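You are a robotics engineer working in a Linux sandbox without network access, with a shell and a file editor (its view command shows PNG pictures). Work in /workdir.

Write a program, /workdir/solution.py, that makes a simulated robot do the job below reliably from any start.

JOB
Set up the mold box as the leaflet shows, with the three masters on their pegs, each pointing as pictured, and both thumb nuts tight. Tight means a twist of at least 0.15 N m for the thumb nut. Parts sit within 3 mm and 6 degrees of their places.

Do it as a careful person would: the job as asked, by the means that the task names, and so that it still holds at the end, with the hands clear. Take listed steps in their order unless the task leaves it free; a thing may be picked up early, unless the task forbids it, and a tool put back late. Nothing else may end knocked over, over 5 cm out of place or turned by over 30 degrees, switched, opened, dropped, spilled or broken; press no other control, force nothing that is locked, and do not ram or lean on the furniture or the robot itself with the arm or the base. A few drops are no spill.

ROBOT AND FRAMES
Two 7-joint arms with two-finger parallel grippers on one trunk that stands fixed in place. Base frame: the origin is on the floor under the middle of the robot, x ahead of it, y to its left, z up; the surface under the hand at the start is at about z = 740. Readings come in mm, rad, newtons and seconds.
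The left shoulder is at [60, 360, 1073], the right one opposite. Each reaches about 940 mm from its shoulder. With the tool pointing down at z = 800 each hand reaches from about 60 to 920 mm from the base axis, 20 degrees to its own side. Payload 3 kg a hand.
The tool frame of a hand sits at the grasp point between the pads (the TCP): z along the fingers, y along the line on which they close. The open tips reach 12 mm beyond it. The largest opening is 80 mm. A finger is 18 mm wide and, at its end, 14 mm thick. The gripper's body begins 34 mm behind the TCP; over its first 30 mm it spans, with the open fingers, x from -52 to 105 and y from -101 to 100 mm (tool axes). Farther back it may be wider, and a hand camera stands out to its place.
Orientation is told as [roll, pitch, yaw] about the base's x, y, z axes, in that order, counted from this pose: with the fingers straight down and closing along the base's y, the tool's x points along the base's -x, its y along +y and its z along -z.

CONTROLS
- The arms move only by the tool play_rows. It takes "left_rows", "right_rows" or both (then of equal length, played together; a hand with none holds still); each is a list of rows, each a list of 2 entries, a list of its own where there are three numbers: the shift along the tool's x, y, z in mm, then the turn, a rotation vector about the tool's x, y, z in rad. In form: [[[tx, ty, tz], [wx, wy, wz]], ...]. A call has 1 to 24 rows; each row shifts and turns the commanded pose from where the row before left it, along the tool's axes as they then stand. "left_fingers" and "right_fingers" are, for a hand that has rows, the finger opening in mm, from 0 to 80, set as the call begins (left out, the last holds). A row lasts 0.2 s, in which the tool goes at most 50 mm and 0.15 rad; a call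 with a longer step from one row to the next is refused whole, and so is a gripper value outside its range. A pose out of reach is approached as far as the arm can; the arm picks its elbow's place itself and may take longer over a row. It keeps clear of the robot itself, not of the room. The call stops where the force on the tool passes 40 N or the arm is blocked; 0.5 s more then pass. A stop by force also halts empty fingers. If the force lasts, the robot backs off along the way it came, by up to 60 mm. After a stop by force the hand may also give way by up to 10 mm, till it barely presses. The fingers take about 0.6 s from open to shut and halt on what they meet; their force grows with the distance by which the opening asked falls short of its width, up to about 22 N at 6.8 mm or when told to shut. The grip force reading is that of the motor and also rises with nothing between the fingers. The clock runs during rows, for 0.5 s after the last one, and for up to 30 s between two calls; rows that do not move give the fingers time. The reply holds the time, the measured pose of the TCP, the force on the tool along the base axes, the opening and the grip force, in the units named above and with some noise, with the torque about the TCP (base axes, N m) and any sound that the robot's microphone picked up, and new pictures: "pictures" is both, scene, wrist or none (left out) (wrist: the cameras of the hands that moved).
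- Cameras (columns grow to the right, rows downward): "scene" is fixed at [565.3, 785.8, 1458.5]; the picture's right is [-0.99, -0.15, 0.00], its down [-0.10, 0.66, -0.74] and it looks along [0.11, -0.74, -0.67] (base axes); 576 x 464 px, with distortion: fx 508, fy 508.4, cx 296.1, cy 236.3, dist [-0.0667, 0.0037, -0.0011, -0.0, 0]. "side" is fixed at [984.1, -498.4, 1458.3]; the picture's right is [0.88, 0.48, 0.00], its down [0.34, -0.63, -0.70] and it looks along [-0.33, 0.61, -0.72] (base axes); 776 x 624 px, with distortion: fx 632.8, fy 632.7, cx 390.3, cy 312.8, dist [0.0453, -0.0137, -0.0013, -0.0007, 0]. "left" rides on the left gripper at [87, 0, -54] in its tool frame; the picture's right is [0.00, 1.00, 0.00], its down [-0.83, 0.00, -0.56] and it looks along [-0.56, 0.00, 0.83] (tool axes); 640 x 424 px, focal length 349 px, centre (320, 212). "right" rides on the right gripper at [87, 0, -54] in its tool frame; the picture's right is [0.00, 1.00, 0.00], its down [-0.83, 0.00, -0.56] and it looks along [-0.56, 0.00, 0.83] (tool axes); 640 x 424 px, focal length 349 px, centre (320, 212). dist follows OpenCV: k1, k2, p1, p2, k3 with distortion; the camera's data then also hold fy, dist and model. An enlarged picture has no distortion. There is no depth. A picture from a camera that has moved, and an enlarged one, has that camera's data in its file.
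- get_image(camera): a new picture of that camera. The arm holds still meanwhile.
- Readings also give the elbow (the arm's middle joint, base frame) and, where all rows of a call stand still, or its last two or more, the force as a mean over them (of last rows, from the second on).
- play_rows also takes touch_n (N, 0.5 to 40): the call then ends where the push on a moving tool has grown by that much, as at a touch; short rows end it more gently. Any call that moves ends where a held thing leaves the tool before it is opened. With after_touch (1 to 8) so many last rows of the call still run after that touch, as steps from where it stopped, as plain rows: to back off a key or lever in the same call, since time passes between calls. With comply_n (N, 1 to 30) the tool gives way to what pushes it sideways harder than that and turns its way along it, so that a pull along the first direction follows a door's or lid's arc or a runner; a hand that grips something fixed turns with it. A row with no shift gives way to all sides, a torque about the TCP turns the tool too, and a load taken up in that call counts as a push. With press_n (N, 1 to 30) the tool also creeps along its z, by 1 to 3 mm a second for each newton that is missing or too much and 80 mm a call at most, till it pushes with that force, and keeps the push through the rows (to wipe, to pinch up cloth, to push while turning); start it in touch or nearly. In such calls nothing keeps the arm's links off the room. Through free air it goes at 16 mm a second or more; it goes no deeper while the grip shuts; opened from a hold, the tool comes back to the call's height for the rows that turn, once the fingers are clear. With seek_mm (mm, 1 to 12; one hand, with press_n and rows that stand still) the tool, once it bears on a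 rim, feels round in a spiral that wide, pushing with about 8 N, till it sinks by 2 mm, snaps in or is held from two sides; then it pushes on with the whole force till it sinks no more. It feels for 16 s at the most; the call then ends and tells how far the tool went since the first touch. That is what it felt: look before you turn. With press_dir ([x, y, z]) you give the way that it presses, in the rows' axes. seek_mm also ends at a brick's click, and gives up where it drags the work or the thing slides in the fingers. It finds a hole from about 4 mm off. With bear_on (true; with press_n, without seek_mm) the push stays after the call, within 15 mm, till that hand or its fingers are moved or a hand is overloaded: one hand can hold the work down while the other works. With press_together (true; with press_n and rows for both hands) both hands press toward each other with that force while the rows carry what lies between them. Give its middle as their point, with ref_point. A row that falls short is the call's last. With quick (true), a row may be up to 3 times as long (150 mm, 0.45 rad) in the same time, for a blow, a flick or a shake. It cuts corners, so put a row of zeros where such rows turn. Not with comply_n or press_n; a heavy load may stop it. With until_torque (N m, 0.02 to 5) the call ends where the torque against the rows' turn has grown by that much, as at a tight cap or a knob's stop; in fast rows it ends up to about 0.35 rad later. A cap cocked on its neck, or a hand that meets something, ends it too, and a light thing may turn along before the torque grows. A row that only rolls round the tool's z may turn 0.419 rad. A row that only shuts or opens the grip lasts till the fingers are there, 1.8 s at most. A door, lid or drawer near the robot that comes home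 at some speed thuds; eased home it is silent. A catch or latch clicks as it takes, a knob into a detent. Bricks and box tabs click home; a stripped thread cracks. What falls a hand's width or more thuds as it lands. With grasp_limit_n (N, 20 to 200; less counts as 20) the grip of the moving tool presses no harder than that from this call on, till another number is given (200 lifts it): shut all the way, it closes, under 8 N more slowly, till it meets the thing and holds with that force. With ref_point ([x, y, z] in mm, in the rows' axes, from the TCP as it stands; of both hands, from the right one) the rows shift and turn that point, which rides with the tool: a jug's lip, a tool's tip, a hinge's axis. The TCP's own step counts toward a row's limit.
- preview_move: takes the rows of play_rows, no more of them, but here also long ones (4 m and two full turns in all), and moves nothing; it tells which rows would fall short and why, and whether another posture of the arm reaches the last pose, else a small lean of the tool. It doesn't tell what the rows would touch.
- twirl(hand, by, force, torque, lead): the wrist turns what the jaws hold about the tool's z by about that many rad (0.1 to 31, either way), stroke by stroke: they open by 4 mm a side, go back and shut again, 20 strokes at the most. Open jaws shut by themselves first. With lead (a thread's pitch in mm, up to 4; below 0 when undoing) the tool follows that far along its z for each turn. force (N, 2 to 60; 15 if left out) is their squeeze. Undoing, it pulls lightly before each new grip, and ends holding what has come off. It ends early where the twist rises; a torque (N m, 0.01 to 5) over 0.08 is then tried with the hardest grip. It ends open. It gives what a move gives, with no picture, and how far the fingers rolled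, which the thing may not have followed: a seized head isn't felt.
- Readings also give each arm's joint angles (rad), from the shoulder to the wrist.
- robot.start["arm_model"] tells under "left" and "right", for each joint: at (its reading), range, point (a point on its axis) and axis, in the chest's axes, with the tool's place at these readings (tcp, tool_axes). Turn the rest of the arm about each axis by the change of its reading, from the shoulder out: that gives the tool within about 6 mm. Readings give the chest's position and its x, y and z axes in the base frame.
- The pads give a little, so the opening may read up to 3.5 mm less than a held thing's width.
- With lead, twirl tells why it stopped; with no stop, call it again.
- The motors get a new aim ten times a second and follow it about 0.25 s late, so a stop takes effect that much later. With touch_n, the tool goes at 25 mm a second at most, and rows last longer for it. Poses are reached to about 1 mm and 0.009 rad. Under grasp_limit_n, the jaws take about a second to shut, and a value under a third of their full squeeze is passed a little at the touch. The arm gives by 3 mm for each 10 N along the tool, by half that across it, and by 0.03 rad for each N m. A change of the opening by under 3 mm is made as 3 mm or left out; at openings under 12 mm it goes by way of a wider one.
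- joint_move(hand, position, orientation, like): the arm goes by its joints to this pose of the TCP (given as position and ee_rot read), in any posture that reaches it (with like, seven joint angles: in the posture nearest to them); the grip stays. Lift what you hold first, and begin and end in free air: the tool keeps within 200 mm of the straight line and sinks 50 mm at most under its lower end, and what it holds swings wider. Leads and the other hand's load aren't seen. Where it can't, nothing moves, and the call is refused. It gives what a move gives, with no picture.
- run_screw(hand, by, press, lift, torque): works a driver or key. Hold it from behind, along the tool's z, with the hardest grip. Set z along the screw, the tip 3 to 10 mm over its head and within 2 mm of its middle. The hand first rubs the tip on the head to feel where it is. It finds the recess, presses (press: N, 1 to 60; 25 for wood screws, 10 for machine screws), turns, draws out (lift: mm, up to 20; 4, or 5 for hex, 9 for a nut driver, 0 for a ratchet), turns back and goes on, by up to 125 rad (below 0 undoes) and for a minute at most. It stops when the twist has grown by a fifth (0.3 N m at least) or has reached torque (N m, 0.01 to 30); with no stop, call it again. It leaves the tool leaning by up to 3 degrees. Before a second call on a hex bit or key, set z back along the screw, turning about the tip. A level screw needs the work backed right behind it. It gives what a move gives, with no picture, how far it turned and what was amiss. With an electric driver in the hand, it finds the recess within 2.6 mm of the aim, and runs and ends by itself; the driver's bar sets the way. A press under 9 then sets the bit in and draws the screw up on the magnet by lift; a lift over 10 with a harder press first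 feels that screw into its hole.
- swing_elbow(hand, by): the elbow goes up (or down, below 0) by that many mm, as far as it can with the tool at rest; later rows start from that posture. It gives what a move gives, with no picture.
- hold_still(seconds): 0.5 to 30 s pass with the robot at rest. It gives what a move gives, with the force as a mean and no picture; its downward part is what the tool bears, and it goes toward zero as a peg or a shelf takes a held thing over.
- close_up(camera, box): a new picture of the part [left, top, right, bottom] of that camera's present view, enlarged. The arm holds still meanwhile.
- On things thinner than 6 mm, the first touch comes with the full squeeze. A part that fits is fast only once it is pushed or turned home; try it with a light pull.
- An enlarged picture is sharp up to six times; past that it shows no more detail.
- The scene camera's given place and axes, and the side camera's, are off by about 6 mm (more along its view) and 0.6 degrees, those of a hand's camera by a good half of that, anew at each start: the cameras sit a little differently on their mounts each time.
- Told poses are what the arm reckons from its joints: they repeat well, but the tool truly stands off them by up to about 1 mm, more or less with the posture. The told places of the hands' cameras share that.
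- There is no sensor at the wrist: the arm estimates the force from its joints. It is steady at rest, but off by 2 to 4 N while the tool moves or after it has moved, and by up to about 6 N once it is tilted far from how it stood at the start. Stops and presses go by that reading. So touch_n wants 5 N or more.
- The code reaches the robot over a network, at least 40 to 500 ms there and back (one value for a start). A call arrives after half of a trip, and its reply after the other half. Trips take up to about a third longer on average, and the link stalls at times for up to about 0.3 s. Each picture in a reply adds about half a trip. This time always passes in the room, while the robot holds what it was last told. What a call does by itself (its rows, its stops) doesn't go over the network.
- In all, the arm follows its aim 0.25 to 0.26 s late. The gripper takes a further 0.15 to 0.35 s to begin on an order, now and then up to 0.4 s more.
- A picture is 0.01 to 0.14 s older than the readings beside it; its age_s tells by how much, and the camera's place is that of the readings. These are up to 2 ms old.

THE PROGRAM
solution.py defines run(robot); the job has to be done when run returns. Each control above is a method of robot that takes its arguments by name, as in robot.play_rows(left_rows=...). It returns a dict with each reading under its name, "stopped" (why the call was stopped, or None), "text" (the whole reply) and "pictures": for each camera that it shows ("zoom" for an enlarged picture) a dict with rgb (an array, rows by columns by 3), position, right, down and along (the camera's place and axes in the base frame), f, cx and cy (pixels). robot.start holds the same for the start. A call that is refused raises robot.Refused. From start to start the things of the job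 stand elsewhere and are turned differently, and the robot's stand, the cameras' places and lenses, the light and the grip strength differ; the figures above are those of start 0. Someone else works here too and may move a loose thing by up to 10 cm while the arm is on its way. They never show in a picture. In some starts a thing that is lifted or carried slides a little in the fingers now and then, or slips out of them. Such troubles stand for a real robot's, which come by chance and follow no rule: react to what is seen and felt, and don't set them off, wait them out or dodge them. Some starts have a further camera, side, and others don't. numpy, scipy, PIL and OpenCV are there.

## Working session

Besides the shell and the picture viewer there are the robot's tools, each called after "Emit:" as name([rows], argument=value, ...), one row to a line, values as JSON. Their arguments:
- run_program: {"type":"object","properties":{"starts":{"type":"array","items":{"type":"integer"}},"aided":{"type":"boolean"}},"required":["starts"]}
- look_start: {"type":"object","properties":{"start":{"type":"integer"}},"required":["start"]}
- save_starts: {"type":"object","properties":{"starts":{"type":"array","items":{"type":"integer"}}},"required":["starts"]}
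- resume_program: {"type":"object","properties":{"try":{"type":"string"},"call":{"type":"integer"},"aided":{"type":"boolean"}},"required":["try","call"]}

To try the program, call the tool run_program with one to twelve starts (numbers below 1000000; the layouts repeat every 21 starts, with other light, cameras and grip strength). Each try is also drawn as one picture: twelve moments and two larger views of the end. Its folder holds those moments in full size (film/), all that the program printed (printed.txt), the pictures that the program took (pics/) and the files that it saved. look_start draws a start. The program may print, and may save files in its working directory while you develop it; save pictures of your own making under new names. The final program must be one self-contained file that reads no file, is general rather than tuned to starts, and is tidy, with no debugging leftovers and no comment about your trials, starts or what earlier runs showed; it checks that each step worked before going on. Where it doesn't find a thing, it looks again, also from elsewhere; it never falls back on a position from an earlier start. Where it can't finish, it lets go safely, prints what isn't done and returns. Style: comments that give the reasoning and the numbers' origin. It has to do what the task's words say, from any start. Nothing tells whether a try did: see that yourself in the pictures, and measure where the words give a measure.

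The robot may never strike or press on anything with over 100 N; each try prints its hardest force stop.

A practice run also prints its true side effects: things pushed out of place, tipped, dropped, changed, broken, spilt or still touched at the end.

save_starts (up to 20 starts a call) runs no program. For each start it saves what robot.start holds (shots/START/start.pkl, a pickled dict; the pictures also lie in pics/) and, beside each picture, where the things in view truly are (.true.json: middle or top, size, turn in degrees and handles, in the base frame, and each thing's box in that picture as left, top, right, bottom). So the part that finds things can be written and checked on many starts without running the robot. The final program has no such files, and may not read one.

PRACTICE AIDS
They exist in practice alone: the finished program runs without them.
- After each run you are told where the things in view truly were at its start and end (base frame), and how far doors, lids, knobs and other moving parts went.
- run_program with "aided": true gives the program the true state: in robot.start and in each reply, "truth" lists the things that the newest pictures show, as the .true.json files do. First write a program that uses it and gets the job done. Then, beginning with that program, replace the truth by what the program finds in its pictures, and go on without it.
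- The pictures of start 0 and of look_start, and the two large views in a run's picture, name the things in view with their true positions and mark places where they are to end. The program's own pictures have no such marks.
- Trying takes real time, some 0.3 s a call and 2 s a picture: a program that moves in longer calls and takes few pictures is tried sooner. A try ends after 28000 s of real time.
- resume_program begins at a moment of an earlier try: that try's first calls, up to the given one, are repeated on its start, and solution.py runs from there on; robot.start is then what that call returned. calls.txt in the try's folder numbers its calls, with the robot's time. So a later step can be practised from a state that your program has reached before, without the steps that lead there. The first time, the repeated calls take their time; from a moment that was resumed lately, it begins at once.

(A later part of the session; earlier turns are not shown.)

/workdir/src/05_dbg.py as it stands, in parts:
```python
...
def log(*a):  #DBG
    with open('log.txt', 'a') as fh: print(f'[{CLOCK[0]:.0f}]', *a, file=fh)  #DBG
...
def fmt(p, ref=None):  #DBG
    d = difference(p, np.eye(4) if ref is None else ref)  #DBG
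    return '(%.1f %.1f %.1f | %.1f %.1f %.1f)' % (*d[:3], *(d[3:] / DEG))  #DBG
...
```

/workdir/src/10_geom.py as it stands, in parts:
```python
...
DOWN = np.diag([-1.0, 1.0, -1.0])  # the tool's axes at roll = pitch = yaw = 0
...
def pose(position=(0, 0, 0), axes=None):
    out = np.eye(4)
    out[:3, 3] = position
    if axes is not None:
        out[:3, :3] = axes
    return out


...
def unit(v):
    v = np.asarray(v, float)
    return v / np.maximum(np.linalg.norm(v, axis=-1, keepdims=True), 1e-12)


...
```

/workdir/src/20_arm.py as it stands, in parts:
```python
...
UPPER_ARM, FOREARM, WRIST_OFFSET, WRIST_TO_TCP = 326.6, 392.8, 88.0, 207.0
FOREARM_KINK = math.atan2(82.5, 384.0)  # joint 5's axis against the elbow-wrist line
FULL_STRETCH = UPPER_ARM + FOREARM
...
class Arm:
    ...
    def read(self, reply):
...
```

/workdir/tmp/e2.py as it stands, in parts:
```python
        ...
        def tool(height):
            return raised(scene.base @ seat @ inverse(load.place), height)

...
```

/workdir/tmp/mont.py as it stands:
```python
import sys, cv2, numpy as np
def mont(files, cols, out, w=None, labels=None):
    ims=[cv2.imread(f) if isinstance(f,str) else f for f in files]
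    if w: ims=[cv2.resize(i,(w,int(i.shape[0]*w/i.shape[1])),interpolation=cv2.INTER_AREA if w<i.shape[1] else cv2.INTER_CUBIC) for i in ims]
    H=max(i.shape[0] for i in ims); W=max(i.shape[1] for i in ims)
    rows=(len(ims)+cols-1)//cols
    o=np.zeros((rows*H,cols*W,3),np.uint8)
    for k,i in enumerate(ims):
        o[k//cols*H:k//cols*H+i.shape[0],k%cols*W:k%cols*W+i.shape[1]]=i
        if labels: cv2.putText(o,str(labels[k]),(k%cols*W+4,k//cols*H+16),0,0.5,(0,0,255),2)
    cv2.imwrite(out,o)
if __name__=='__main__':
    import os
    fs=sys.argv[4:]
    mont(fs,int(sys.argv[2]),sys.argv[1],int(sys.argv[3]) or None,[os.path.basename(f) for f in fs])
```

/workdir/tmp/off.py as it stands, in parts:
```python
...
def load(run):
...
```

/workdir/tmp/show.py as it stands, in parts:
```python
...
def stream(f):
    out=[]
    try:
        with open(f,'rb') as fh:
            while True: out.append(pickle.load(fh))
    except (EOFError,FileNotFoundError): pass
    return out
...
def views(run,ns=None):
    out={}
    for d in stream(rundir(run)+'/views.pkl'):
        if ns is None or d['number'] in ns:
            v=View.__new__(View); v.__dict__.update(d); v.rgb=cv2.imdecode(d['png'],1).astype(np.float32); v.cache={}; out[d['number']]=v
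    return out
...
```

```bash
cd /workdir && grep -n "TROUBLE" runs/010_start16/log.txt | head -5; awk '{print}' runs/010_start16/log.txt | grep -n "STEP" ; sed -n '/STEP drop/,$p' runs/010_start16/log.txt | cut -c1-300 | head -40
```

```text
51:[214] TROUBLE the fingers met something on their way to the drop 
55:[230] TROUBLE the fingers met something on their way to the drop 
59:[245] TROUBLE the fingers met something on their way to the drop 
63:[260] TROUBLE the fingers met something on their way to the drop 
67:[276] TROUBLE the fingers met something on their way to the drop 
4:[56] STEP star (0.0 0.0 0.0 | 0.0 0.0 0.0)
26:[138] STEP heart (-34.0 0.0 0.0 | 0.0 0.0 180.0)
41:[168] STEP drop (34.0 0.0 0.0 | 0.0 0.0 0.0)
[168] STEP drop (34.0 0.0 0.0 | 0.0 0.0 0.0)
[168]  grasp drop left cost 13.9 grip (10.9 2.2 15.9 | 0.0 54.0 -0.0) open 52
[176]   locate drop [30, 31] 1.00 0.49/128 (814.1 3.5 745.8 | -41.8 4.5 -174.5) true-est [0.3, -0.9, 0.2] dyaw -2 tilt 30
[180]   at grasp (0.1 -0.1 -0.0 | 0.2 0.0 0.1)
[182]   load 32 1.00 0.00/50 (-0.7 0.2 0.3 | 0.3 0.1 -1.3) w 31.2 true-est [-0.6, -0.5, 0.1] dyaw 0 tilt 30
[184]  aside drop cost 2.1 (500.0 70.0 740.0 | 0.0 0.0 140.0)
[193]    < left stopped in row 2 (left hand): the force on the tool changed by as much as was asked; the commanded pose now lies on the row's line, as far along as the tool got
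[198]  grasp drop left cost 1.0 grip (0.0 2.2 16.0 | 0.0 0.0 180.0) open 52
[206]   locate drop [33, 34] 0.93 0.85/156 (500.5 70.7 740.0 | -0.0 0.0 139.4) true-est [-0.1, 0.0, -0.0] dyaw 1 tilt 0
[210]   at grasp (14.5 10.4 -69.2 | -0.9 -9.2 2.8)
[214] TROUBLE the fingers met something on their way to the drop 
[218]  grasp drop left cost 1.0 grip (0.0 2.2 16.0 | 0.0 0.0 180.0) open 52
[222]   locate drop [38, 39] 0.94 0.85/156 (500.4 70.6 740.0 | -0.0 0.0 139.3) true-est [0.0, 0.1, 0.0] dyaw 1 tilt 0
[226]   at grasp (22.7 3.8 -66.6 | -1.2 -8.1 2.7)
[230] TROUBLE the fingers met something on their way to the drop 
[234]  grasp drop left cost 1.0 grip (0.0 2.2 16.0 | 0.0 0.0 180.0) open 52
[237]   locate drop [43, 44] 0.95 0.87/156 (500.5 70.6 740.0 | -0.0 0.0 139.5) true-est [-0.0, 0.1, 0.0] dyaw 1 tilt 0
[242]   at grasp (26.3 0.4 -65.4 | -1.1 -7.6 2.7)
[245] TROUBLE the fingers met something on their way to the drop 
[249]  grasp drop left cost 1.0 grip (0.0 2.2 16.0 | 0.0 0.0 180.0) open 52
[252]   locate drop [48, 49] 0.96 0.85/156 (500.5 70.5 740.0 | -0.0 -0.0 139.7) true-est [-0.0, 0.2, 0.0] dyaw 0 tilt 0
[257]   at grasp (30.3 -1.1 -68.1 | -1.0 -7.5 2.6)
[260] TROUBLE the fingers met something on their way to the drop 
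[264]  grasp drop left cost 1.0 grip (0.0 2.2 16.0 | 0.0 0.0 180.0) open 52
[268]   locate drop [53, 54] 0.95 0.86/156 (500.4 70.7 740.0 | -0.0 0.0 139.8) true-est [0.0, 0.0, 0.0] dyaw 0 tilt 0
[272]   at grasp (31.2 -2.7 -69.1 | -1.0 -7.4 1.9)
[276] TROUBLE the fingers met something on their way to the drop 
[279]  grasp drop left cost 1.0 grip (0.0 2.2 16.0 | 0.0 0.0 180.0) open 52
[283]   locate drop [58, 59] 0.96 0.87/156 (500.5 70.5 740.0 | -0.0 -0.0 139.8) true-est [-0.1, 0.2, 0.0] dyaw 0 tilt 0
[288]   at grasp (27.8 -2.8 -59.3 | -0.8 -7.1 1.8)
[292] TROUBLE the fingers met something on their way to the drop 
[296]  grasp drop left cost 1.0 grip (0.0 2.2 16.0 | 0.0 0.0 180.0) open 52
[299]   locate drop [63, 64] 0.96 0.85/156 (500.4 70.6 740.0 | -0.0 0.0 139.9) true-est [-0.0, 0.1, -0.0] dyaw 0 tilt 0
[303]   at grasp (30.4 -3.4 -62.5 | -1.0 -6.9 1.6)
[307] TROUBLE the fingers met something on their way to the drop 
[311]  grasp drop left cost 1.0 grip (0.0 2.2 16.0 | 0.0 0.0 180.0) open 52
[314]   locate drop [68, 69] 0.96 0.86/156 (500.4 70.6 740.0 | -0.0 -0.0 140.0) true-est [0.0, 0.1, 0.0] dyaw -0 tilt 0
[318]   at grasp (30.1 -3.5 -63.3 | -0.8 -7.1 2.0)
[322] TROUBLE the fingers met something on their way to the drop 
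[326]  grasp drop left cost 1.0 grip (0.0 2.2 16.0 | 0.0 0.0 180.0) open 52
```

```bash
cd /workdir && ls runs/010_start16; awk '$2+0>195 && $2+0<216' runs/010_start16/calls.txt | cut -c1-400 | head -30; head -3 runs/010_start16/calls.txt | cut -c1-300
```

```text
calls.txt
film
film.png
log.txt
notes.pkl
pics
printed.txt
solution.py
views.pkl
110 195.1 s play_rows
111 196.3 s play_rows
112 197.8 s play_rows
113 203.6 s play_rows
114 205.1 s play_rows
115 205.3 s get_image
116 206.3 s play_rows
117 206.5 s get_image
118 208.4 s play_rows
119 209.2 s play_rows
120 210.5 s play_rows
121 211.9 s play_rows
122 213.4 s play_rows
123 214.2 s play_rows
124 215.7 s play_rows
125 215.9 s get_image
1 2.1 s play_rows
2 3.6 s play_rows
3 3.8 s get_image
```

```bash
cd /workdir && cat tmp/show.py; ls runs/010_start16/pics | sed -n 28,45p; cat runs/010_start16/printed.txt | head -20
```

```text
"""show.py RUN n1 n2 ... : crops of views with the noted fits drawn; prefix f = full view"""
import sys
exec(open('/workdir/tmp/off.py').read())
KIND={k.name:k for k in MASTERS+(SHORT_WALL,LONG_WALL,BAR,NUT)}; KIND['base']=BASE
def stream(f):
    out=[]
    try:
        with open(f,'rb') as fh:
            while True: out.append(pickle.load(fh))
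    except (EOFError,FileNotFoundError): pass
    return out
def rundir(run): return sorted(glob.glob(f'/workdir/runs/{run}'))[-1]
def views(run,ns=None):
    out={}
    for d in stream(rundir(run)+'/views.pkl'):
        if ns is None or d['number'] in ns:
            v=View.__new__(View); v.__dict__.update(d); v.rgb=cv2.imdecode(d['png'],1).astype(np.float32); v.cache={}; out[d['number']]=v
    return out
def notes(run): return stream(rundir(run)+'/notes.pkl')
def crop(v,items,S=330,bare=False):
    if not items: return cv2.resize(bgr(v),(S*3//2,S))
    k,p=items[0]; px=v.project(apply(p,k.corners))[0]; c=np.clip(px.mean(0),0,v.size); r=min(212,max(np.ptp(px,axis=0).max()*0.7,30)); sc=S/(2*r)
    w=copy.copy(v); M=np.array([[sc,0,-(c[0]-r+.5)*sc+sc/2-.5],[0,sc,-(c[1]-r+.5)*sc+sc/2-.5]])
    im=cv2.warpAffine(bgr(v),M,(S,S),flags=cv2.INTER_CUBIC)
    for k,p in ([] if bare else items):
        pts,_,_,kk=k.seen_edges(p,v,fingers_in(v))
        for q,t in zip(v.project(pts)[0],kk): cv2.circle(im,tuple(np.round((M@[*q,1])*16).astype(int).tolist()),14,{1:(0,255,0),0:(255,255,0),-1:(255,0,255)}[t],-1,cv2.LINE_AA,4)
    return im
if __name__=='__main__':
    run=sys.argv[1]; A=sys.argv[2:]; V=views(run,[int(a.lstrip('fbB')) for a in A]); N=notes(run); ims=[]
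    for a in A:
        n=int(a.lstrip('fbB')); it=[(KIND[d.get('kind','base')],d['place']) for d in N if d['number']==n and ('kind' in d)!=(a[0]=='B')][-1:]
        ims.append(bgr(V[n]) if a[0]=='f' else crop(V[n],it,bare=a[0]=='b'))
    mont(ims,2 if A[0][0]=='f' else 4,'/workdir/tmp/m1.png',None,A)
026_right.png
030_left.json
030_left.png
033_left.json
033_left.png
036_left.json
036_left.png
037_zoom.json
037_zoom.png
042_right.json
042_right.png
044_right.json
044_right.png
050_right.json
050_right.png
057_zoom.json
057_zoom.png
070_left.json
Trying again: the fingers met something on their way to the drop
Trying again: the fingers met something on their way to the drop
Trying again: the fingers met something on their way to the drop
Trying again: the fingers met something on their way to the drop
Trying again: the fingers met something on their way to the drop
Trying again: the fingers met something on their way to the drop
Trying again: the fingers met something on their way to the drop
Trying again: the fingers met something on their way to the drop
Trying again: the fingers met something on their way to the drop
Trying again: the fingers met something on their way to the drop
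Not done, as the fingers met something on their way to the drop. Still to fit: drop, short wall, short wall, long wall, long wall, clamp bar, clamp bar, thumb nut, thumb nut.
```

```bash
cd /workdir && cat tmp/off.py; cat > tmp/t30.py <<'E'
import sys; sys.argv=['x']; __name__='x'
exec(open('/workdir/tmp/show.py').read())
V=views('010_start16',[32,33,34,38,39])
for n,v in V.items(): print(n,v.hand,fmt(v.tool@pose(axes=DOWN)))
import pickle
s=pickle.load(open(glob.glob('shots/*/start.pkl')[0],'rb'))
print(s['arm_model']['left']); print(s['arm_model']['right'])
E
python tmp/t30.py
```

```text
import pickle, glob, sys
sys.path.insert(0,'/workdir/tmp')
from mont import mont
for _f in sorted(glob.glob('/workdir/src/[0-8]*.py')): exec(compile(open(_f).read(),_f,'exec'))
def load(run):
    out=[]
    with open(glob.glob(f'/workdir/runs/{run}/views.pkl')[0],'rb') as fh:
        while True:
            try: d=pickle.load(fh)
            except EOFError: break
            v=View.__new__(View); v.__dict__.update(d); v.rgb=cv2.imdecode(d['png'],1).astype(np.float32); v.size=np.array(v.rgb.shape[1::-1]); v.cache={}
            out.append(v)
    return out
def bgr(v): return np.ascontiguousarray(v.rgb[...,::-1].astype(np.uint8))
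np.set_printoptions(precision=3,suppress=True,linewidth=170)
def truth_pose(t,z=None):
    c=np.array(t['centre'],float)
    if z is not None: c[2]=z
    return pose(c,about_z(t['yaw']*DEG))
def draw(v,items,scale=1,others=()):
    im=cv2.resize(bgr(v),None,fx=scale,fy=scale,interpolation=cv2.INTER_CUBIC)
    for shape,place in items:
        p,_,_,k=shape.seen_edges(place,v,list(others)+fingers_in(v))
        for q,kk in zip(v.project(p)[0],k):
            cv2.circle(im,tuple(np.round(((q+0.5)*scale-0.5)*16).astype(int).tolist()),12,{1:(0,255,0),0:(255,255,0),-1:(255,0,255)}[kk],-1,cv2.LINE_AA,4)
    return im
def rectify(v,place,x0,x1,y0,y1,s,z=0):
    X,Y=np.meshgrid(x0+(np.arange(int((x1-x0)*s))+.5)/s,y1-(np.arange(int((y1-y0)*s))+.5)/s)
    px=v.project(apply(place,np.stack([X,Y,0*X+z],-1)))[0].astype(np.float32)
    return cv2.remap(bgr(v),px[...,0],px[...,1],cv2.INTER_CUBIC)
def loadcal(run):
    V=load(run); C=pickle.load(open(f'/workdir/tmp/cal_{run}.pkl','rb'))
    for v in V:
        if v.hand=='left': v.camera=v.camera@C
    return V
def grid(im,x0,x1,y0,y1,s,d=5):
    im=im.copy(); o=im.copy()
    for x in np.arange(np.ceil(x0/d)*d,x1,d):
        cv2.line(o,(int((x-x0)*s),0),(int((x-x0)*s),im.shape[0]),(0,0,255) if x==0 else (255,255,255),1)
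    for y in np.arange(np.ceil(y0/d)*d,y1,d):
        cv2.line(o,(0,int((y1-y)*s)),(im.shape[1],int((y1-y)*s)),(0,0,255) if y==0 else (255,255,255),1)
    return cv2.addWeighted(im,.7,o,.3,0)
def load6(s):
    run=f'006_start{s}'; V=load(run); C=pickle.load(open(f'/workdir/tmp/cal_{run}.pkl','rb'))
    for v in V: v.camera=v.camera@C[v.hand]
    return V,C['base']
RUNS=(0,1,2,3,5,7,10,12,13,14,16,18)
def set_table(V):
    for h in ('left','right'):
        t=commonest_colour([v for v in V if v.hand==h and v.tag=='survey'])
        for v in V:
            if v.hand==h: v.table=t
PAL={'red':(0,0,255),'orange':(0,128,255),'yellow':(0,255,255),'teal':(200,200,0),'blue':(255,0,0),'wood':(40,90,130),'white':(255,255,255),'dark':(110,110,110),'black':(0,0,0)}
def classes(v):
    im=np.zeros(v.rgb.shape,np.float32)+(90,150,90)
    for c in ('wood','white','dark','black','red','orange','yellow','teal','blue'):
        l=likeness(v,c)[...,None]; im=im*(1-l)+l*np.array(PAL[c])
    return im.astype(np.uint8)
32 left (813.1 1.0 765.6 | -32.7 -4.6 176.2)
33 left (496.2 92.1 849.0 | -3.3 -10.6 -44.2)
34 left (495.4 90.9 846.4 | -2.9 -10.2 -43.7)
38 left (481.4 92.7 852.6 | -2.2 -9.7 -44.6)
39 left (481.6 91.7 849.2 | -2.2 -9.7 -44.6)
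{'at': [0.16825, -0.09966, 0.10053, 2.11726, 0.01134, 1.12347, 0.26337], 'range': [[-2.86234, 2.86234], [-1.72788, 1.72788], [-2.86234, 2.86234], [0.10472, 3.03687], [-2.86234, 2.86234], [-0.57596, 3.12414], [-3.64774, 2.07694]], 'point': [[60.0, 360.0, 0.0], [60.0, 360.0, 0.0], [29.0, 365.3, 314.4], [108.2, 343.4, 322.6], [476.6, 243.1, 230.9], [476.6, 243.1, 230.9], [561.6, 220.1, 123.9]], 'axis': [[0.0, 0.0, -1.0], [0.1675, 0.9859, 0.0], [0.098, -0.0167, -0.995], [0.2651, 0.9642, 0.01], [-0.8705, 0.2349, 0.4326], [0.2604, 0.9655, -0.0003], [0.0001, 0.0002, 1.0]], 'slides': [False, False, False, False, False, False, False], 'tcp': [561.6, 220.1, 23.9], 'tool_axes': [[-1.0, 0.0001, 0.0001], [0.0001, 1.0, -0.0002], [-0.0001, -0.0002, -1.0]]}
{'at': [0.04398, -0.10053, 0.0576, 2.16211, 0.00611, 1.08018, 0.09669], 'range': [[-2.86234, 2.86234], [-1.72788, 1.72788], [-2.86234, 2.86234], [0.10472, 3.03687], [-2.86234, 2.86234], [-0.57596, 3.12414], [-3.64774, 2.07694]], 'point': [[60.0, -360.0, 0.0], [60.0, -360.0, 0.0], [28.3, -361.4, 314.4], [110.0, -353.0, 322.7], [485.6, -315.5, 214.4], [485.6, -315.5, 214.4], [573.2, -306.9, 107.4]], 'axis': [[0.0, 0.0, 1.0], [-0.0439, 0.999, 0.0], [-0.1003, -0.0044, 0.9949], [-0.1011, 0.9949, -0.0058], [0.8777, 0.0864, -0.4714], [-0.0982, 0.9952, -0.0005], [-0.0002, -0.0005, -1.0]], 'slides': [False, False, False, False, False, False, False], 'tcp': [573.2, -307.0, 7.4], 'tool_axes': [[-1.0, -0.0017, 0.0002], [-0.0017, 1.0, -0.0005], [-0.0002, -0.0005, -1.0]]}
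```

```bash
cd /workdir && cp solution.py tmp/solution_keep.py && cat > solution.py <<'E'
def run(robot):
    print(robot.start['text'])
E
```

```text
(no output)
```

Emit:
resume_program(try="010_start16", call=112)

```text
start 16: the program ran to its end; ended at 198 s after 0 calls; force stops 0; side effects: none; picture: runs/011_start16/film.png
truly, at the start (base frame, mm): mold base middle [590.0, 180.0, 779.0], turned -13.0 degrees; heart master middle [767.0, 57.0, 756.0], turned -116.0 degrees; star master middle [871.0, -51.0, 748.0], turned 48.0 degrees; drop master middle [818.0, 0.0, 753.0], turned 179.0 degrees; short wall middle [624.0, 440.0, 769.0], turned -90.0 degrees; long wall middle [678.0, 440.0, 769.0], turned -90.0 degrees; clamp bar middle [563.0, -4.0, 747.0], turned 95.0 degrees; short wall middle [732.0, 440.0, 769.0], turned -90.0 degrees; long wall middle [786.0, 440.0, 769.0], turned -90.0 degrees; clamp bar middle [677.0, -143.0, 751.0], turned 47.0 degrees; thumb nut middle [705.0, -24.0, 755.0], turned 73.0 degrees; thumb nut middle [766.0, 108.0, 747.0], turned -156.0 degrees
truly, at the end (base frame, mm): mold base middle [590.0, 180.0, 779.0], turned -13.0 degrees; heart master middle [558.0, 188.0, 764.0], turned -13.0 degrees; star master middle [591.0, 181.0, 764.0], turned -13.0 degrees; drop master middle [499.0, 69.0, 748.0], turned 140.0 degrees; short wall middle [624.0, 440.0, 769.0], turned -90.0 degrees; long wall middle [678.0, 440.0, 769.0], turned -90.0 degrees; clamp bar middle [563.0, -4.0, 747.0], turned 95.0 degrees; short wall middle [732.0, 440.0, 769.0], turned -90.0 degrees; long wall middle [786.0, 440.0, 769.0], turned -90.0 degrees; clamp bar middle [677.0, -143.0, 751.0], turned 47.0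 degrees; thumb nut middle [705.0, -24.0, 755.0], turned 73.0 degrees; thumb nut middle [766.0, 108.0, 747.0], turned -156.0 degrees
clock: 197.8
left_position: [490.2, 75.4, 817.9]
left_ee_rot: [-0.015, 0.834, 2.451]
left_force: [-0.7, 1.1, -1.6]
left_wrist_torque: [-0.11, -0.17, -0.18]
left_gripper_width: 45.1
left_grip_force: 0.1
left_joint angles: [-0.873, 1.119, 1.147, 2.431, -2.69, 0.621, -1.524]
left_elbow: [310.1, 541.1, 1181.1]
right_position: [381.6, -399.8, 1070.8]
right_ee_rot: [-0.002, 0.005, 0.003]
right_force: [0.0, 1.0, 0.8]
right_wrist_torque: [0.03, -0.02, 0.07]
right_gripper_width: 40.6
right_grip_force: 0.0
right_joint angles: [0.534, -0.857, -0.583, 2.702, -0.456, 1.248, 0.281]
right_elbow: [-83.9, -498.3, 1332.1]
left joints allow a turn about the tool's z of: [2.618, -4.189]
chest position: [-0.1, -0.2, 1073.0]
chest axes: [[1.0, 0.0, 0.0001], [0.0, 1.0, 0.0001], [-0.0001, -0.0001, 1.0]]
```

Emit:
resume_program(try="010_start16", call=114)

```text
start 16: the program ran to its end; ended at 205 s after 0 calls; force stops 0; side effects: none; picture: runs/012_start16/film.png
truly, at the start (base frame, mm): mold base middle [590.0, 180.0, 779.0], turned -13.0 degrees; heart master middle [767.0, 57.0, 756.0], turned -116.0 degrees; star master middle [871.0, -51.0, 748.0], turned 48.0 degrees; drop master middle [818.0, 0.0, 753.0], turned 179.0 degrees; short wall middle [624.0, 440.0, 769.0], turned -90.0 degrees; long wall middle [678.0, 440.0, 769.0], turned -90.0 degrees; clamp bar middle [563.0, -4.0, 747.0], turned 95.0 degrees; short wall middle [732.0, 440.0, 769.0], turned -90.0 degrees; long wall middle [786.0, 440.0, 769.0], turned -90.0 degrees; clamp bar middle [677.0, -143.0, 751.0], turned 47.0 degrees; thumb nut middle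 [705.0, -24.0, 755.0], turned 73.0 degrees; thumb nut middle [766.0, 108.0, 747.0], turned -156.0 degrees
truly, at the end (base frame, mm): mold base middle [590.0, 180.0, 779.0], turned -13.0 degrees; heart master middle [558.0, 188.0, 764.0], turned -13.0 degrees; star master middle [591.0, 181.0, 764.0], turned -13.0 degrees; drop master middle [499.0, 69.0, 748.0], turned 140.0 degrees; short wall middle [624.0, 440.0, 769.0], turned -90.0 degrees; long wall middle [678.0, 440.0, 769.0], turned -90.0 degrees; clamp bar middle [563.0, -4.0, 747.0], turned 95.0 degrees; short wall middle [732.0, 440.0, 769.0], turned -90.0 degrees; long wall middle [786.0, 440.0, 769.0], turned -90.0 degrees; clamp bar middle [677.0, -143.0, 751.0], turned 47.0 degrees; thumb nut middle [705.0, -24.0, 755.0], turned 73.0 degrees; thumb nut middle [766.0, 108.0, 747.0], turned -156.0 degrees
clock: 205.1
left_position: [496.7, 91.9, 848.7]
left_ee_rot: [0.018, -0.189, -0.777]
left_force: [-0.8, -0.1, -1.4]
left_wrist_torque: [0.2, -0.03, 0.13]
left_gripper_width: 79.9
left_grip_force: 0.1
left_joint angles: [0.677, 0.574, -0.206, 1.84, -2.871, -0.567, -3.62]
left_elbow: [257.1, 223.1, 1294.1]
left hand out of reach, approached as far as the arm can: row 4 (row 4: joint 5, 6, 7 at its end (1 is at the shoulder); short by 2.0 mm and 0.07 rad)
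right_position: [381.6, -399.7, 1070.8]
right_ee_rot: [-0.002, 0.005, 0.003]
right_force: [0.1, 0.3, 0.2]
right_wrist_torque: [-0.02, 0.07, 0.08]
right_gripper_width: 40.6
right_grip_force: 0.0
right_joint angles: [0.534, -0.857, -0.581, 2.702, -0.456, 1.248, 0.281]
right_elbow: [-83.9, -498.3, 1332.1]
left joints allow a turn about the tool's z of: [0.0, -5.76]
chest position: [0.0, -0.1, 1073.0]
chest axes: [[1.0, 0.0, 0.0], [0.0, 1.0, 0.0], [0.0, 0.0, 1.0]]
```

```bash
cd /workdir && cat > tmp/t31.py <<'E'
import sys; sys.argv=['x']; __name__='x'
exec(open('/workdir/tmp/show.py').read())
def meas(tool,sh):
    x,z=tool[:3,0],tool[:3,2]
    behind=tool[:3,3]-WRIST_TO_TCP*z-sh
    fore=unit(behind*(1,1,0)); n=np.cross((0,0,1),fore)
    for _ in range(8):
        out=unit(np.cross(z,n)) if 0 else unit(fore-z*(fore@z))
        if z@np.cross(n,fore)<0: out=-out if abs(z@n)<0.3 else out
        wrist=behind-WRIST_OFFSET*out; span=np.linalg.norm(wrist)
        bend=np.arccos(np.clip((span**2+FOREARM**2-UPPER_ARM**2)/(2*span*FOREARM),-1,1))
        slope=np.arcsin(wrist[2]/span)-bend-FOREARM_KINK
        fore=unit(wrist*(1,1,0))*np.cos(slope)+np.sin(slope)*np.array([0,0,1]); n=np.cross((0,0,1),unit(wrist*(1,1,0)))
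    return z@np.cross(n,fore), z@n, FULL_STRETCH-span
for r in sorted(glob.glob('runs/010*'))+sorted(glob.glob('runs/008*')):
    L=[]
    for d in stream(r+'/views.pkl'):
        b,s,sp=meas(d['tool'],np.array([60,360*(1 if d['hand']=='left' else -1),1073.]))
        if b<0.15: L.append('%d%s:%.2f/%.2f'%(d['number'],d['hand'][0],b,s))
    print(r,' '.join(L[:40]))
print(meas(pose((490.2,75.4,817.9),Rotation.from_euler('xyz',[-0.015,0.834,2.451]).as_matrix()@DOWN),np.array([60,360,1073.])))
print(meas(pose((570.5, 213.7, 1076.1),DOWN),np.array([60,360,1073.])),math.sin(1.077))
E
python tmp/t31.py
```

```text
runs/010_start0 
runs/010_start1 19l:0.14/0.10 65r:0.04/0.10 70r:0.15/0.02 75r:0.11/0.03 177l:-0.51/0.08 178l:-0.24/-0.04
runs/010_start14 24r:-0.00/0.82 25l:-0.21/-0.80 26l:-0.26/-0.77
runs/010_start16 
runs/010_start17 32r:-0.19/0.98 33l:-0.17/-0.95 34l:-0.23/-0.93
runs/010_start3 
runs/010_start4 
runs/010_start7 
runs/008_start1 
runs/008_start12 94l:-0.65/-0.06 95l:-0.70/-0.08
runs/008_start13 
runs/008_start18 
runs/008_start2 26r:0.13/-0.01
runs/008_start5 
(np.float64(-0.7827017151977719), np.float64(-0.10467752761187811), np.float64(365.0335416463815))
(np.float64(0.8800234577193349), np.float64(0.0), np.float64(229.05810200658118)) 0.8805398551062485
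```

```bash
cd /workdir && cat > tmp/sl.sh <<'E'
#!/bin/bash
# sl.sh RUN T0 T1 [all]
if [ -n "$4" ]; then P='NOMATCHXX'; else P="   <|  base [0-9]|stroke| free "; fi
awk -v a=$2 -v b=$3 '{t=substr($1,2)+0} t>=a && t<=b' runs/$1/log.txt | grep -vE "$P" | cut -c1-${W:-170}
E
chmod +x tmp/sl.sh; grep -E "STEP|TROUBLE" runs/010_start1/log.txt | cut -c1-120; tmp/sl.sh 010_start1 630 720 all
```

```text
[57] STEP star (0.0 0.0 0.0 | 0.0 0.0 0.0)
[107] STEP heart (-34.0 0.0 0.0 | 0.0 0.0 180.0)
[141] STEP drop (34.0 0.0 0.0 | 0.0 0.0 0.0)
[171] STEP short wall (-56.0 0.0 -8.0 | -0.0 -0.0 -90.0)
[204] STEP short wall (56.0 0.0 -8.0 | 0.0 0.0 90.0)
[242] STEP long wall (-0.0 -36.0 -8.0 | 0.0 0.0 180.0)
[275] STEP long wall (0.0 36.0 -8.0 | 0.0 0.0 0.0)
[311] STEP clamp bar (-75.0 0.0 40.0 | -0.0 -0.0 -90.0)
[345] STEP clamp bar (75.0 0.0 40.0 | 0.0 0.0 90.0)
[363] TROUBLE the clamp bar slipped out of the fingers 
[390] TROUBLE the fingers met something on their way to the clamp bar 
[430] TROUBLE the clamp bar is not in its seat 
[439] TROUBLE the clamp bar is not where it was 
[486] STEP thumb nut (-75.0 0.0 49.5 | 0.0 0.0 180.0)
[534] TROUBLE the thumb nut has come off its stud 
[585] TROUBLE the thumb nut has come off its stud 
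[622] TROUBLE the fingers met something on their way to the thumb nut 
[690] TROUBLE the thumb nut has come off its stud 
[718] TROUBLE the thumb nut can't be gripped where it lies 
[780] TROUBLE the thumb nut isn't in the fingers as it should be 
[798] TROUBLE the fingers met something on their way to the thumb nut 
[1002] STEP thumb nut (75.0 0.0 49.5 | 0.0 0.0 0.0)
[1017] TROUBLE the fingers met something on their way to the thumb nut 
[1056] TROUBLE the fingers met something on their way to the thumb nut 
[1094] TROUBLE the fingers met something on their way to the thumb nut 
[1131] TROUBLE the fingers met something on their way to the thumb nut 
[1170] TROUBLE the fingers met something on their way to the thumb nut 
[634]  grasp thumb nut right cost 1.7 grip (0.0 0.0 20.5 | 0.0 0.0 15.0) open 45
[642]   locate thumb nut [111, 112] 0.86 0.77/99 (663.4 -33.5 740.4 | -8.9 11.6 106.5) true-est [0.6, 0.0, 0.8] dyaw -39 tilt 13
[642]  grasp thumb nut right cost 2.9 grip (0.0 0.0 20.5 | -0.0 -0.0 -150.0) open 45
[648]   locate thumb nut [111, 112, 113] 0.85 0.76/172 (663.6 -33.7 740.7 | -6.7 -13.3 -123.3) true-est [0.5, 0.2, 0.5] dyaw -167 tilt 13
[648]  grasp thumb nut right cost 2.8 grip (0.0 0.0 20.5 | -0.0 -0.0 -165.0) open 45
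[654]   locate thumb nut [112, 113, 114] 0.86 0.73/180 (663.5 -33.6 740.9 | -6.6 -13.6 -122.1) true-est [0.6, 0.1, 0.3] dyaw -169 tilt 13
[660]   at grasp (-0.7 0.6 -0.5 | -0.0 0.0 0.1)
[662]   load 115 0.80 0.86/43 (0.0 -0.1 0.4 | -0.3 -0.5 -0.3) w 24.1 true-est [0.5, -0.1, -0.2] dyaw -168 tilt 13
[666]   load 116 0.86 0.90/43 (0.0 0.0 0.0 | 0.0 0.1 -0.0) w 24.1 true-est [0.7, -0.0, 0.1] dyaw -168 tilt 10
[666]   base 116 0.94/237 (0.7 -0.0 -0.2 | -0.4 -0.1 0.2) true-est [0.9, -0.7, 0.4] dyaw -0 tilt 0
[668]   load 117 0.77 0.85/43 (0.0 0.0 0.0 | 0.0 0.1 -0.0) w 24.1 true-est [0.5, 0.5, -0.6] dyaw -168 tilt 9
[668]   base 117 0.92/245 (-0.1 0.4 1.1 | -0.0 0.1 -0.0) true-est [1.1, -0.4, -0.7] dyaw -0 tilt 0
[669]   hover (7.8 -68.9 -7.9 | -5.9 -6.9 -81.0)
[670]   down 8 -3.5 [ 1.   1.6 -0.2]
[670]   in (7.1 -69.0 3.6 | -5.9 -6.9 -81.1) [ 1.   1.6 -0.2]
[678]   base 118 0.95/135 (-0.4 -0.7 -0.6 | 0.4 -0.0 -0.3) true-est [0.2, -0.8, -0.1] dyaw 0 tilt 0
[690] TROUBLE the thumb nut has come off its stud 
[707]  grasp thumb nut right cost 5.1 grip (0.0 0.0 20.5 | 0.0 0.0 -0.0) open 45
[718]   locate thumb nut [122, 123] 0.95 0.38/104 (664.9 -6.3 740.2 | -8.8 8.4 -170.2) true-est [0.3, -0.0, -0.1] dyaw 14 tilt 0
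[718]  rough
[718] TROUBLE the thumb nut can't be gripped where it lies 
[718]  grasp thumb nut right cost 14.9 grip (-10.6 -2.9 10.6 | 112.6 14.8 -125.0) open 45
```

```bash
cd /workdir && W=200 tmp/sl.sh 010_start1 486 630 | grep -v "  grasp"; echo ...;  W=200 tmp/sl.sh 010_start1 1002 1060
```

```text
[486]   confirm clamp bar 90 0.93 0.66/124 (-0.2 0.6 0.6 | 0.1 0.1 0.4) true-est [0.0, 0.0, 0.9] dyaw 1 tilt 0
[486] STEP thumb nut (-75.0 0.0 49.5 | 0.0 0.0 180.0)
[496]   locate thumb nut [91, 92] 0.95 0.81/128 (604.8 -74.6 748.1 | 0.2 0.2 30.8) true-est [1.1, 0.6, -0.1] dyaw -101 tilt 0
[501]   at grasp (0.1 0.5 -0.2 | -0.0 0.2 -0.4)
[503]   wider 0.90 -> 0.90
[503]   load 93 0.59 0.77/43 (0.1 0.0 0.2 | -0.4 -0.5 -1.0) w 23.8 true-est [1.1, 1.0, -0.3] dyaw -102 tilt 1
[508]   load 94 0.77 0.82/43 (0.0 -0.0 0.1 | 0.0 -0.0 -0.1) w 23.8 true-est [0.4, 1.4, -0.2] dyaw -101 tilt 0
[509]   load 95 0.80 0.84/43 (0.0 -0.0 0.0 | 0.0 -0.0 -0.0) w 23.8 true-est [0.6, 0.9, 0.0] dyaw -101 tilt 0
[510]   hover (-34.6 -7.4 9.9 | 0.0 -0.1 -5.3)
[513]   down 8 -3.5 [ 1.   2.5 -1.5]
[513]   in (-34.4 -8.0 3.2 | 0.0 -0.1 -5.3) [ 1.   2.5 -1.5]
[534] TROUBLE the thumb nut has come off its stud 
[546]   locate thumb nut [97, 98] 0.98 0.79/128 (659.5 -127.3 747.6 | -0.0 0.0 157.6) true-est [0.5, 0.3, 0.4] dyaw 78 tilt 0
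[551]   at grasp (-0.5 0.1 0.0 | -0.2 -0.2 -0.2)
[553]   load 99 0.91 0.81/43 (-0.0 -0.1 0.5 | 0.2 -0.2 -0.8) w 23.8 true-est [1.4, 1.1, -0.3] dyaw 79 tilt 0
[559]   load 100 0.65 0.88/43 (-0.0 -0.0 0.0 | -0.3 0.1 -0.0) w 23.8 true-est [0.2, 1.4, 0.2] dyaw 79 tilt 0
[560]   load 101 0.66 0.88/43 (-0.0 0.0 0.0 | -0.0 0.0 -0.0) w 23.8 true-est [0.1, 1.2, 0.4] dyaw 78 tilt 0
[561]   hover (37.8 4.0 6.0 | -0.2 0.3 -21.1)
[564]   down 8 1.3 [ 1.5 -2.   2.5]
[564]   in (38.3 5.7 8.0 | -0.0 0.4 -21.4) [ 1.5 -2.   2.5]
[585] TROUBLE the thumb nut has come off its stud 
[612]   locate thumb nut [106, 107] 0.80 0.74/127 (663.6 -33.6 741.4 | -10.9 -4.2 -35.8) true-est [0.5, 1.2, -0.3] dyaw 103 tilt 12
[618]   at grasp (-1.6 0.9 -9.8 | -0.3 0.2 -0.1)
[622] TROUBLE the fingers met something on their way to the thumb nut 
...
[1002]   confirm thumb nut 144 0.91 0.87/64 (-0.2 0.3 0.4 | 0.1 -0.8 0.7) true-est [-0.1, 0.6, 0.6] dyaw 39 tilt 0
[1002] STEP thumb nut (75.0 0.0 49.5 | 0.0 0.0 0.0)
[1002]  grasp thumb nut left cost 11.3 grip (3.2 -5.5 15.2 | 49.7 -28.7 111.7) open 45
[1008]   locate thumb nut [145, 146] 0.90 0.77/138 (567.7 -5.3 750.8 | -28.9 -96.2 80.1) true-est [1.0, 1.4, 1.2] dyaw 180 tilt 90
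[1013]   at grasp (12.0 -3.2 -14.2 | -0.6 0.8 -0.5)
[1017] TROUBLE the fingers met something on their way to the thumb nut 
[1031]  grasp thumb nut left cost 11.9 grip (-6.4 -3.7 17.7 | 11.0 -41.0 28.6) open 45
[1046]   locate thumb nut [150, 151] 0.93 0.82/136 (567.4 -5.1 750.9 | 107.1 50.1 -116.0) true-est [1.3, 1.2, 1.2] dyaw -180 tilt 90
[1052]   at grasp (22.8 -2.4 -18.5 | -0.6 -0.5 0.0)
[1056] TROUBLE the fingers met something on their way to the thumb nut 
```

```bash
cd /workdir && awk '$2+0>500 && $2+0<516' runs/010_start1/calls.txt; awk '$2+0>1002 && $2+0<1015' runs/010_start1/calls.txt; head -3 runs/010_start1/log.txt | cut -c1-200; grep "  grasp thumb" runs/010_start1/log.txt | head -4
```

```text
312 500.9 s play_rows
313 502.8 s play_rows
314 502.9 s get_image
315 504.3 s play_rows
316 505.3 s play_rows
317 508.1 s play_rows
318 508.2 s get_image
319 509.2 s play_rows
320 509.3 s get_image
321 510.3 s play_rows
322 513.3 s play_rows
597 1002.1 s play_rows
598 1002.2 s get_image
599 1004.9 s play_rows
600 1005.0 s get_image
601 1007.9 s play_rows
602 1008.0 s get_image
603 1010.6 s play_rows
604 1012.0 s play_rows
605 1012.8 s play_rows
606 1014.3 s play_rows
[39] base (607.9 103.5 756.0 | 0.0 0.0 142.2) true-est [0.1, 0.5, -0.5] dyaw -0 tilt 0 ['(1.9 2.9 -3.2 | -0.0 -0.1 -0.2)', '(1.2 2.0 -6.5 | 0.2 -0.3 -0.0)']
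[39] loose ['short w', 'long wa', 'short w', 'long wa', 'heart', 'drop', 'thumb n', 'thumb n', 'star', 'clamp b', 'clamp b']
[57] drawn {'heart': '(-34.0 0.0 0.0 | 0.0 0.0 180.0)', 'star': '(0.0 0.0 0.0 | 0.0 0.0 0.0)', 'drop': '(34.0 0.0 0.0 | 0.0 0.0 0.0)'}
[486]  grasp thumb nut right cost 0.1 grip (0.0 0.0 15.5 | 0.0 0.0 90.0) open 45
[534]  grasp thumb nut right cost 0.1 grip (0.0 0.0 15.5 | -0.0 -0.0 -90.0) open 45
[602]  grasp thumb nut left cost 1.6 grip (0.0 0.0 20.5 | 0.0 0.0 -0.0) open 45
[634]  grasp thumb nut right cost 1.7 grip (0.0 0.0 20.5 | 0.0 0.0 15.0) open 45
```

Emit:
resume_program(try="010_start1", call=317)

```text
start 1: the program ran to its end; ended at 508 s after 0 calls; force stops 0; side effects: mould nut is still touched; picture: runs/013_start1/film.png
truly, at the start (base frame, mm): mold base middle [608.0, 104.0, 779.0], turned 142.0 degrees; heart master middle [480.0, -87.0, 748.0], turned 144.0 degrees; star master middle [812.0, 20.0, 748.0], turned 123.0 degrees; drop master middle [771.0, -261.0, 748.0], turned -61.0 degrees; short wall middle [624.0, 340.0, 769.0], turned -90.0 degrees; long wall middle [678.0, 340.0, 769.0], turned -90.0 degrees; clamp bar middle [752.0, -164.0, 759.0], turned 38.0 degrees; short wall middle [732.0, 340.0, 769.0], turned -90.0 degrees; long wall middle [786.0, 340.0, 769.0], turned -90.0 degrees; clamp bar middle [603.0, -238.0, 750.0], turned -67.0 degrees; thumb nut middle [660.0, -127.0, 755.0], turned -124.0 degrees; thumb nut middle [606.0, -74.0, 755.0], turned -70.0 degrees
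truly, at the end (base frame, mm): mold base middle [608.0, 104.0, 779.0], turned 142.0 degrees; heart master middle [634.0, 83.0, 764.0], turned 143.0 degrees; star master middle [607.0, 104.0, 764.0], turned 142.0 degrees; drop master middle [579.0, 124.0, 764.0], turned 143.0 degrees; short wall middle [653.0, 70.0, 772.0], turned -128.0 degrees; long wall middle [630.0, 133.0, 772.0], turned -38.0 degrees; clamp bar middle [667.0, 58.0, 799.0], turned 52.0 degrees; short wall middle [564.0, 139.0, 772.0], turned -128.0 degrees; long wall middle [586.0, 76.0, 772.0], turned -38.0 degrees; clamp bar middle [549.0, 150.0, 799.0], turned -127.0 degrees; thumb nut middle [660.0, -127.0, 755.0], turned -124.0 degrees; thumb nut middle [650.0, 28.0, 838.0], turned -54.0 degrees; leaflet middle [994.0, -1.0, 873.0], turned -91.0 degrees
clock: 508.1
left_position: [380.9, 400.5, 1070.7]
left_ee_rot: [0.002, 0.007, 0.002]
left_force: [0.6, -0.1, -0.5]
left_wrist_torque: [-0.32, -0.07, -0.09]
left_gripper_width: 32.2
left_grip_force: 0.1
left_joint angles: [2.286, 0.897, -2.501, 2.697, 0.506, 1.278, -0.579]
left_elbow: [-37.9, 172.1, 1321.8]
right_position: [650.2, 27.3, 846.5]
right_ee_rot: [0.009, -0.003, 2.407]
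right_force: [2.3, 0.3, 0.4]
right_wrist_torque: [-0.25, 0.33, 0.29]
right_gripper_width: 23.8
right_grip_force: 24.5
right_joint angles: [2.855, -1.566, -1.618, 1.443, -1.553, 1.531, -1.251]
right_elbow: [386.0, -370.0, 1071.0]
right hand out of reach, approached as far as the arm can: row 10 (row 10: joint 1 at its end (1 is at the shoulder); short by 18.0 mm and 0.052 rad)
right joints allow a turn about the tool's z of: [3.316, -2.269]
chest position: [0.3, -0.0, 1073.0]
chest axes: [[1.0, 0.0001, -0.0001], [-0.0001, 1.0, 0.0], [0.0001, 0.0, 1.0]]
```

Emit:
resume_program(try="010_start1", call=321)

```text
start 1: the program ran to its end; ended at 510 s after 0 calls; force stops 0; side effects: mould nut is still touched; picture: runs/014_start1/film.png
truly, at the start (base frame, mm): mold base middle [608.0, 104.0, 779.0], turned 142.0 degrees; heart master middle [480.0, -87.0, 748.0], turned 144.0 degrees; star master middle [812.0, 20.0, 748.0], turned 123.0 degrees; drop master middle [771.0, -261.0, 748.0], turned -61.0 degrees; short wall middle [624.0, 340.0, 769.0], turned -90.0 degrees; long wall middle [678.0, 340.0, 769.0], turned -90.0 degrees; clamp bar middle [752.0, -164.0, 759.0], turned 38.0 degrees; short wall middle [732.0, 340.0, 769.0], turned -90.0 degrees; long wall middle [786.0, 340.0, 769.0], turned -90.0 degrees; clamp bar middle [603.0, -238.0, 750.0], turned -67.0 degrees; thumb nut middle [660.0, -127.0, 755.0], turned -124.0 degrees; thumb nut middle [606.0, -74.0, 755.0], turned -70.0 degrees
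truly, at the end (base frame, mm): mold base middle [608.0, 104.0, 779.0], turned 142.0 degrees; heart master middle [634.0, 83.0, 764.0], turned 143.0 degrees; star master middle [607.0, 104.0, 764.0], turned 142.0 degrees; drop master middle [579.0, 124.0, 764.0], turned 143.0 degrees; short wall middle [653.0, 70.0, 772.0], turned -128.0 degrees; long wall middle [630.0, 133.0, 772.0], turned -38.0 degrees; clamp bar middle [667.0, 58.0, 799.0], turned 52.0 degrees; short wall middle [564.0, 139.0, 772.0], turned -128.0 degrees; long wall middle [586.0, 76.0, 772.0], turned -38.0 degrees; clamp bar middle [549.0, 150.0, 799.0], turned -127.0 degrees; thumb nut middle [660.0, -127.0, 755.0], turned -124.0 degrees; thumb nut middle [651.0, 27.0, 838.0], turned -54.0 degrees; leaflet middle [994.0, -1.0, 873.0], turned -91.0 degrees
clock: 510.3
left_position: [381.0, 400.3, 1070.7]
left_ee_rot: [0.0, 0.007, 0.002]
left_force: [0.7, 0.2, -0.5]
left_wrist_torque: [-0.38, -0.04, -0.09]
left_gripper_width: 32.2
left_grip_force: 0.1
left_joint angles: [2.286, 0.897, -2.499, 2.697, 0.506, 1.278, -0.579]
left_elbow: [-37.9, 172.1, 1321.8]
right_position: [651.1, 26.5, 846.3]
right_ee_rot: [0.009, -0.003, 2.407]
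right_force: [1.0, 0.6, 0.7]
right_wrist_torque: [-0.24, 0.06, 0.22]
right_gripper_width: 23.8
right_grip_force: 24.5
right_joint angles: [2.855, -1.583, -1.6, 1.44, -1.573, 1.548, -1.253]
right_elbow: [386.0, -370.0, 1067.0]
right hand out of reach, approached as far as the arm can: row 1 (row 1: joint 1 at its end (1 is at the shoulder); short by 9.0 mm and 0.017 rad)
right joints allow a turn about the tool's z of: [3.316, -2.269]
chest position: [0.2, -0.0, 1073.0]
chest axes: [[1.0, 0.0, 0.0], [0.0, 1.0, 0.0], [0.0, 0.0, 1.0]]
```

```bash
cd /workdir && cat src/10_geom.py src/20_arm.py | grep -v "#DBG" > tmp/base_arm.py && cat tmp/base_arm.py > solution.py && cat >> solution.py <<'E'

def show(r,h):
    print(r['clock'], r[h+'_position'], r[h+'_ee_rot'], r[h+'_joint angles'], r[h+'_elbow'], [l for l in r['text'].splitlines() if not l.startswith(('clock','left_','right_','chest'))])
def run(robot):
    r=robot.play_rows(right_rows=[[[0,0,-30],[0,0,0]]]*3); show(r,'right')
    for h,s in (('right',-1),('left',1)):
        for p,like in (((600,200*s,930),[0.3,0.25,0,2.1,0,0.8,0.3]),((380,400*s,1070),[0,-0.8,0,2.7,0,1.2,0])):
            try:
                r=robot.joint_move(hand=h,position=list(p),orientation=[0,0,0],like=like); show(r,h)
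            except robot.Refused as e: print('refused',h,p,e)
    # same place, other posture
    for like in ([2.5,0.8,-2.5,2.7,0,1.2,0],[0,-0.8,0,2.7,0,1.2,0]):
        try:
            r=robot.joint_move(hand='left',position=[380,400,1070],orientation=[0,0,0],like=like); show(r,'left')
        except robot.Refused as e: print('refused',e)
    # straight moves to and from the park
    for k in range(3):
        for sg in (1,-1):
            r=robot.play_rows(left_rows=[[[-sg*25,-sg*35,sg*20],[0,0,0]]]*10); show(r,'left')
E
```

```text
(no output)
```

Emit:
resume_program(try="010_start1", call=317)

```text
start 1: the program ran to its end; ended at 555 s after 13 calls; force stops 0; side effects: mould nut is still touched; picture: runs/015_start1/film.png
truly, at the start (base frame, mm): mold base middle [608.0, 104.0, 779.0], turned 142.0 degrees; heart master middle [480.0, -87.0, 748.0], turned 144.0 degrees; star master middle [812.0, 20.0, 748.0], turned 123.0 degrees; drop master middle [771.0, -261.0, 748.0], turned -61.0 degrees; short wall middle [624.0, 340.0, 769.0], turned -90.0 degrees; long wall middle [678.0, 340.0, 769.0], turned -90.0 degrees; clamp bar middle [752.0, -164.0, 759.0], turned 38.0 degrees; short wall middle [732.0, 340.0, 769.0], turned -90.0 degrees; long wall middle [786.0, 340.0, 769.0], turned -90.0 degrees; clamp bar middle [603.0, -238.0, 750.0], turned -67.0 degrees; thumb nut middle [660.0, -127.0, 755.0], turned -124.0 degrees; thumb nut middle [606.0, -74.0, 755.0], turned -70.0 degrees
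truly, at the end (base frame, mm): mold base middle [608.0, 104.0, 779.0], turned 142.0 degrees; heart master middle [634.0, 83.0, 764.0], turned 143.0 degrees; star master middle [607.0, 104.0, 764.0], turned 142.0 degrees; drop master middle [579.0, 124.0, 764.0], turned 143.0 degrees; short wall middle [653.0, 70.0, 772.0], turned -128.0 degrees; long wall middle [630.0, 133.0, 772.0], turned -38.0 degrees; clamp bar middle [667.0, 58.0, 799.0], turned 52.0 degrees; short wall middle [564.0, 139.0, 772.0], turned -128.0 degrees; long wall middle [586.0, 76.0, 772.0], turned -38.0 degrees; clamp bar middle [549.0, 150.0, 799.0], turned -127.0 degrees; thumb nut middle [660.0, -127.0, 755.0], turned -124.0 degrees; thumb nut middle [381.0, -400.0, 1061.0], turned 167.0 degrees
509.3 [651.3, 26.2, 906.7] [0.009, -0.003, 2.407] [2.854, -1.442, -1.607, 1.438, -1.433, 1.559, -1.258] [383.9, -369.9, 1111.2] ['right hand out of reach, approached as far as the arm can: row 3 (row 3: joint 1 at its end (1 is at the shoulder); short by 30.0 mm and 0.0 rad)', "right joints allow a turn about the tool's z of: [3.316, -2.269]"]
514.4 [599.8, -199.9, 929.3] [-0.002, 0.002, -0.002] [0.339, 0.234, -0.051, 2.157, 0.016, 0.752, 0.279] [205.9, -312.8, 1361.0] []
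516.8 [380.0, -400.1, 1069.6] [-0.002, 0.004, -0.002] [-0.047, -0.726, -0.07, 2.731, -0.052, 1.14, -0.075] [-88.0, -359.1, 1364.1] []
521.6 [599.7, 199.5, 930.1] [0.0, 0.004, 0.004] [0.321, 0.234, -0.033, 2.155, 0.014, 0.757, 0.283] [205.9, 314.0, 1361.1] []
523.9 [379.5, 399.8, 1069.7] [-0.002, 0.0, 0.004] [-0.045, -0.731, -0.073, 2.733, -0.051, 1.138, -0.075] [-89.9, 359.0, 1363.0] []
529.8 [380.4, 400.0, 1070.3] [0.004, 0.0, -0.002] [2.571, 0.789, -2.733, 2.721, 0.305, 1.182, -0.396] [-66.1, 240.1, 1349.1] []
535.5 [380.0, 399.8, 1069.8] [-0.002, 0.004, 0.0] [-0.044, -0.726, -0.073, 2.73, -0.052, 1.14, -0.079] [-89.0, 360.1, 1364.0] []
538.8 [630.8, 50.5, 870.8] [-0.002, 0.004, -0.002] [0.3, 0.565, 0.213, 1.82, -0.157, 0.773, 0.593] [281.9, 273.2, 1296.1] ["left joints allow a turn about the tool's z of: [4.712, -2.094]"]
541.5 [380.0, 400.1, 1070.3] [-0.005, 0.0, -0.002] [-0.059, -0.73, -0.065, 2.731, -0.04, 1.14, -0.091] [-89.1, 356.1, 1363.8] ["left joints allow a turn about the tool's z of: [4.538, -3.142]"]
544.8 [630.7, 50.8, 870.5] [-0.002, 0.003, -0.002] [0.288, 0.567, 0.227, 1.822, -0.169, 0.773, 0.6] [283.1, 275.1, 1296.0] ["left joints allow a turn about the tool's z of: [4.712, -2.094]"]
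548.2 [380.2, 399.4, 1070.4] [-0.002, 0.003, -0.002] [-0.072, -0.724, -0.047, 2.728, -0.033, 1.141, -0.094] [-88.1, 352.9, 1364.2] ["left joints allow a turn about the tool's z of: [4.538, -3.142]"]
551.6 [630.0, 51.0, 870.7] [-0.004, 0.003, -0.002] [0.274, 0.567, 0.241, 1.826, -0.178, 0.773, 0.607] [283.0, 277.1, 1297.1] ["left joints allow a turn about the tool's z of: [4.712, -2.094]"]
554.9 [381.1, 399.3, 1069.7] [-0.002, 0.003, -0.002] [-0.084, -0.721, -0.035, 2.728, -0.024, 1.138, -0.101] [-86.0, 351.2, 1365.1] ["left joints allow a turn about the tool's z of: [4.538, -3.142]"]
```

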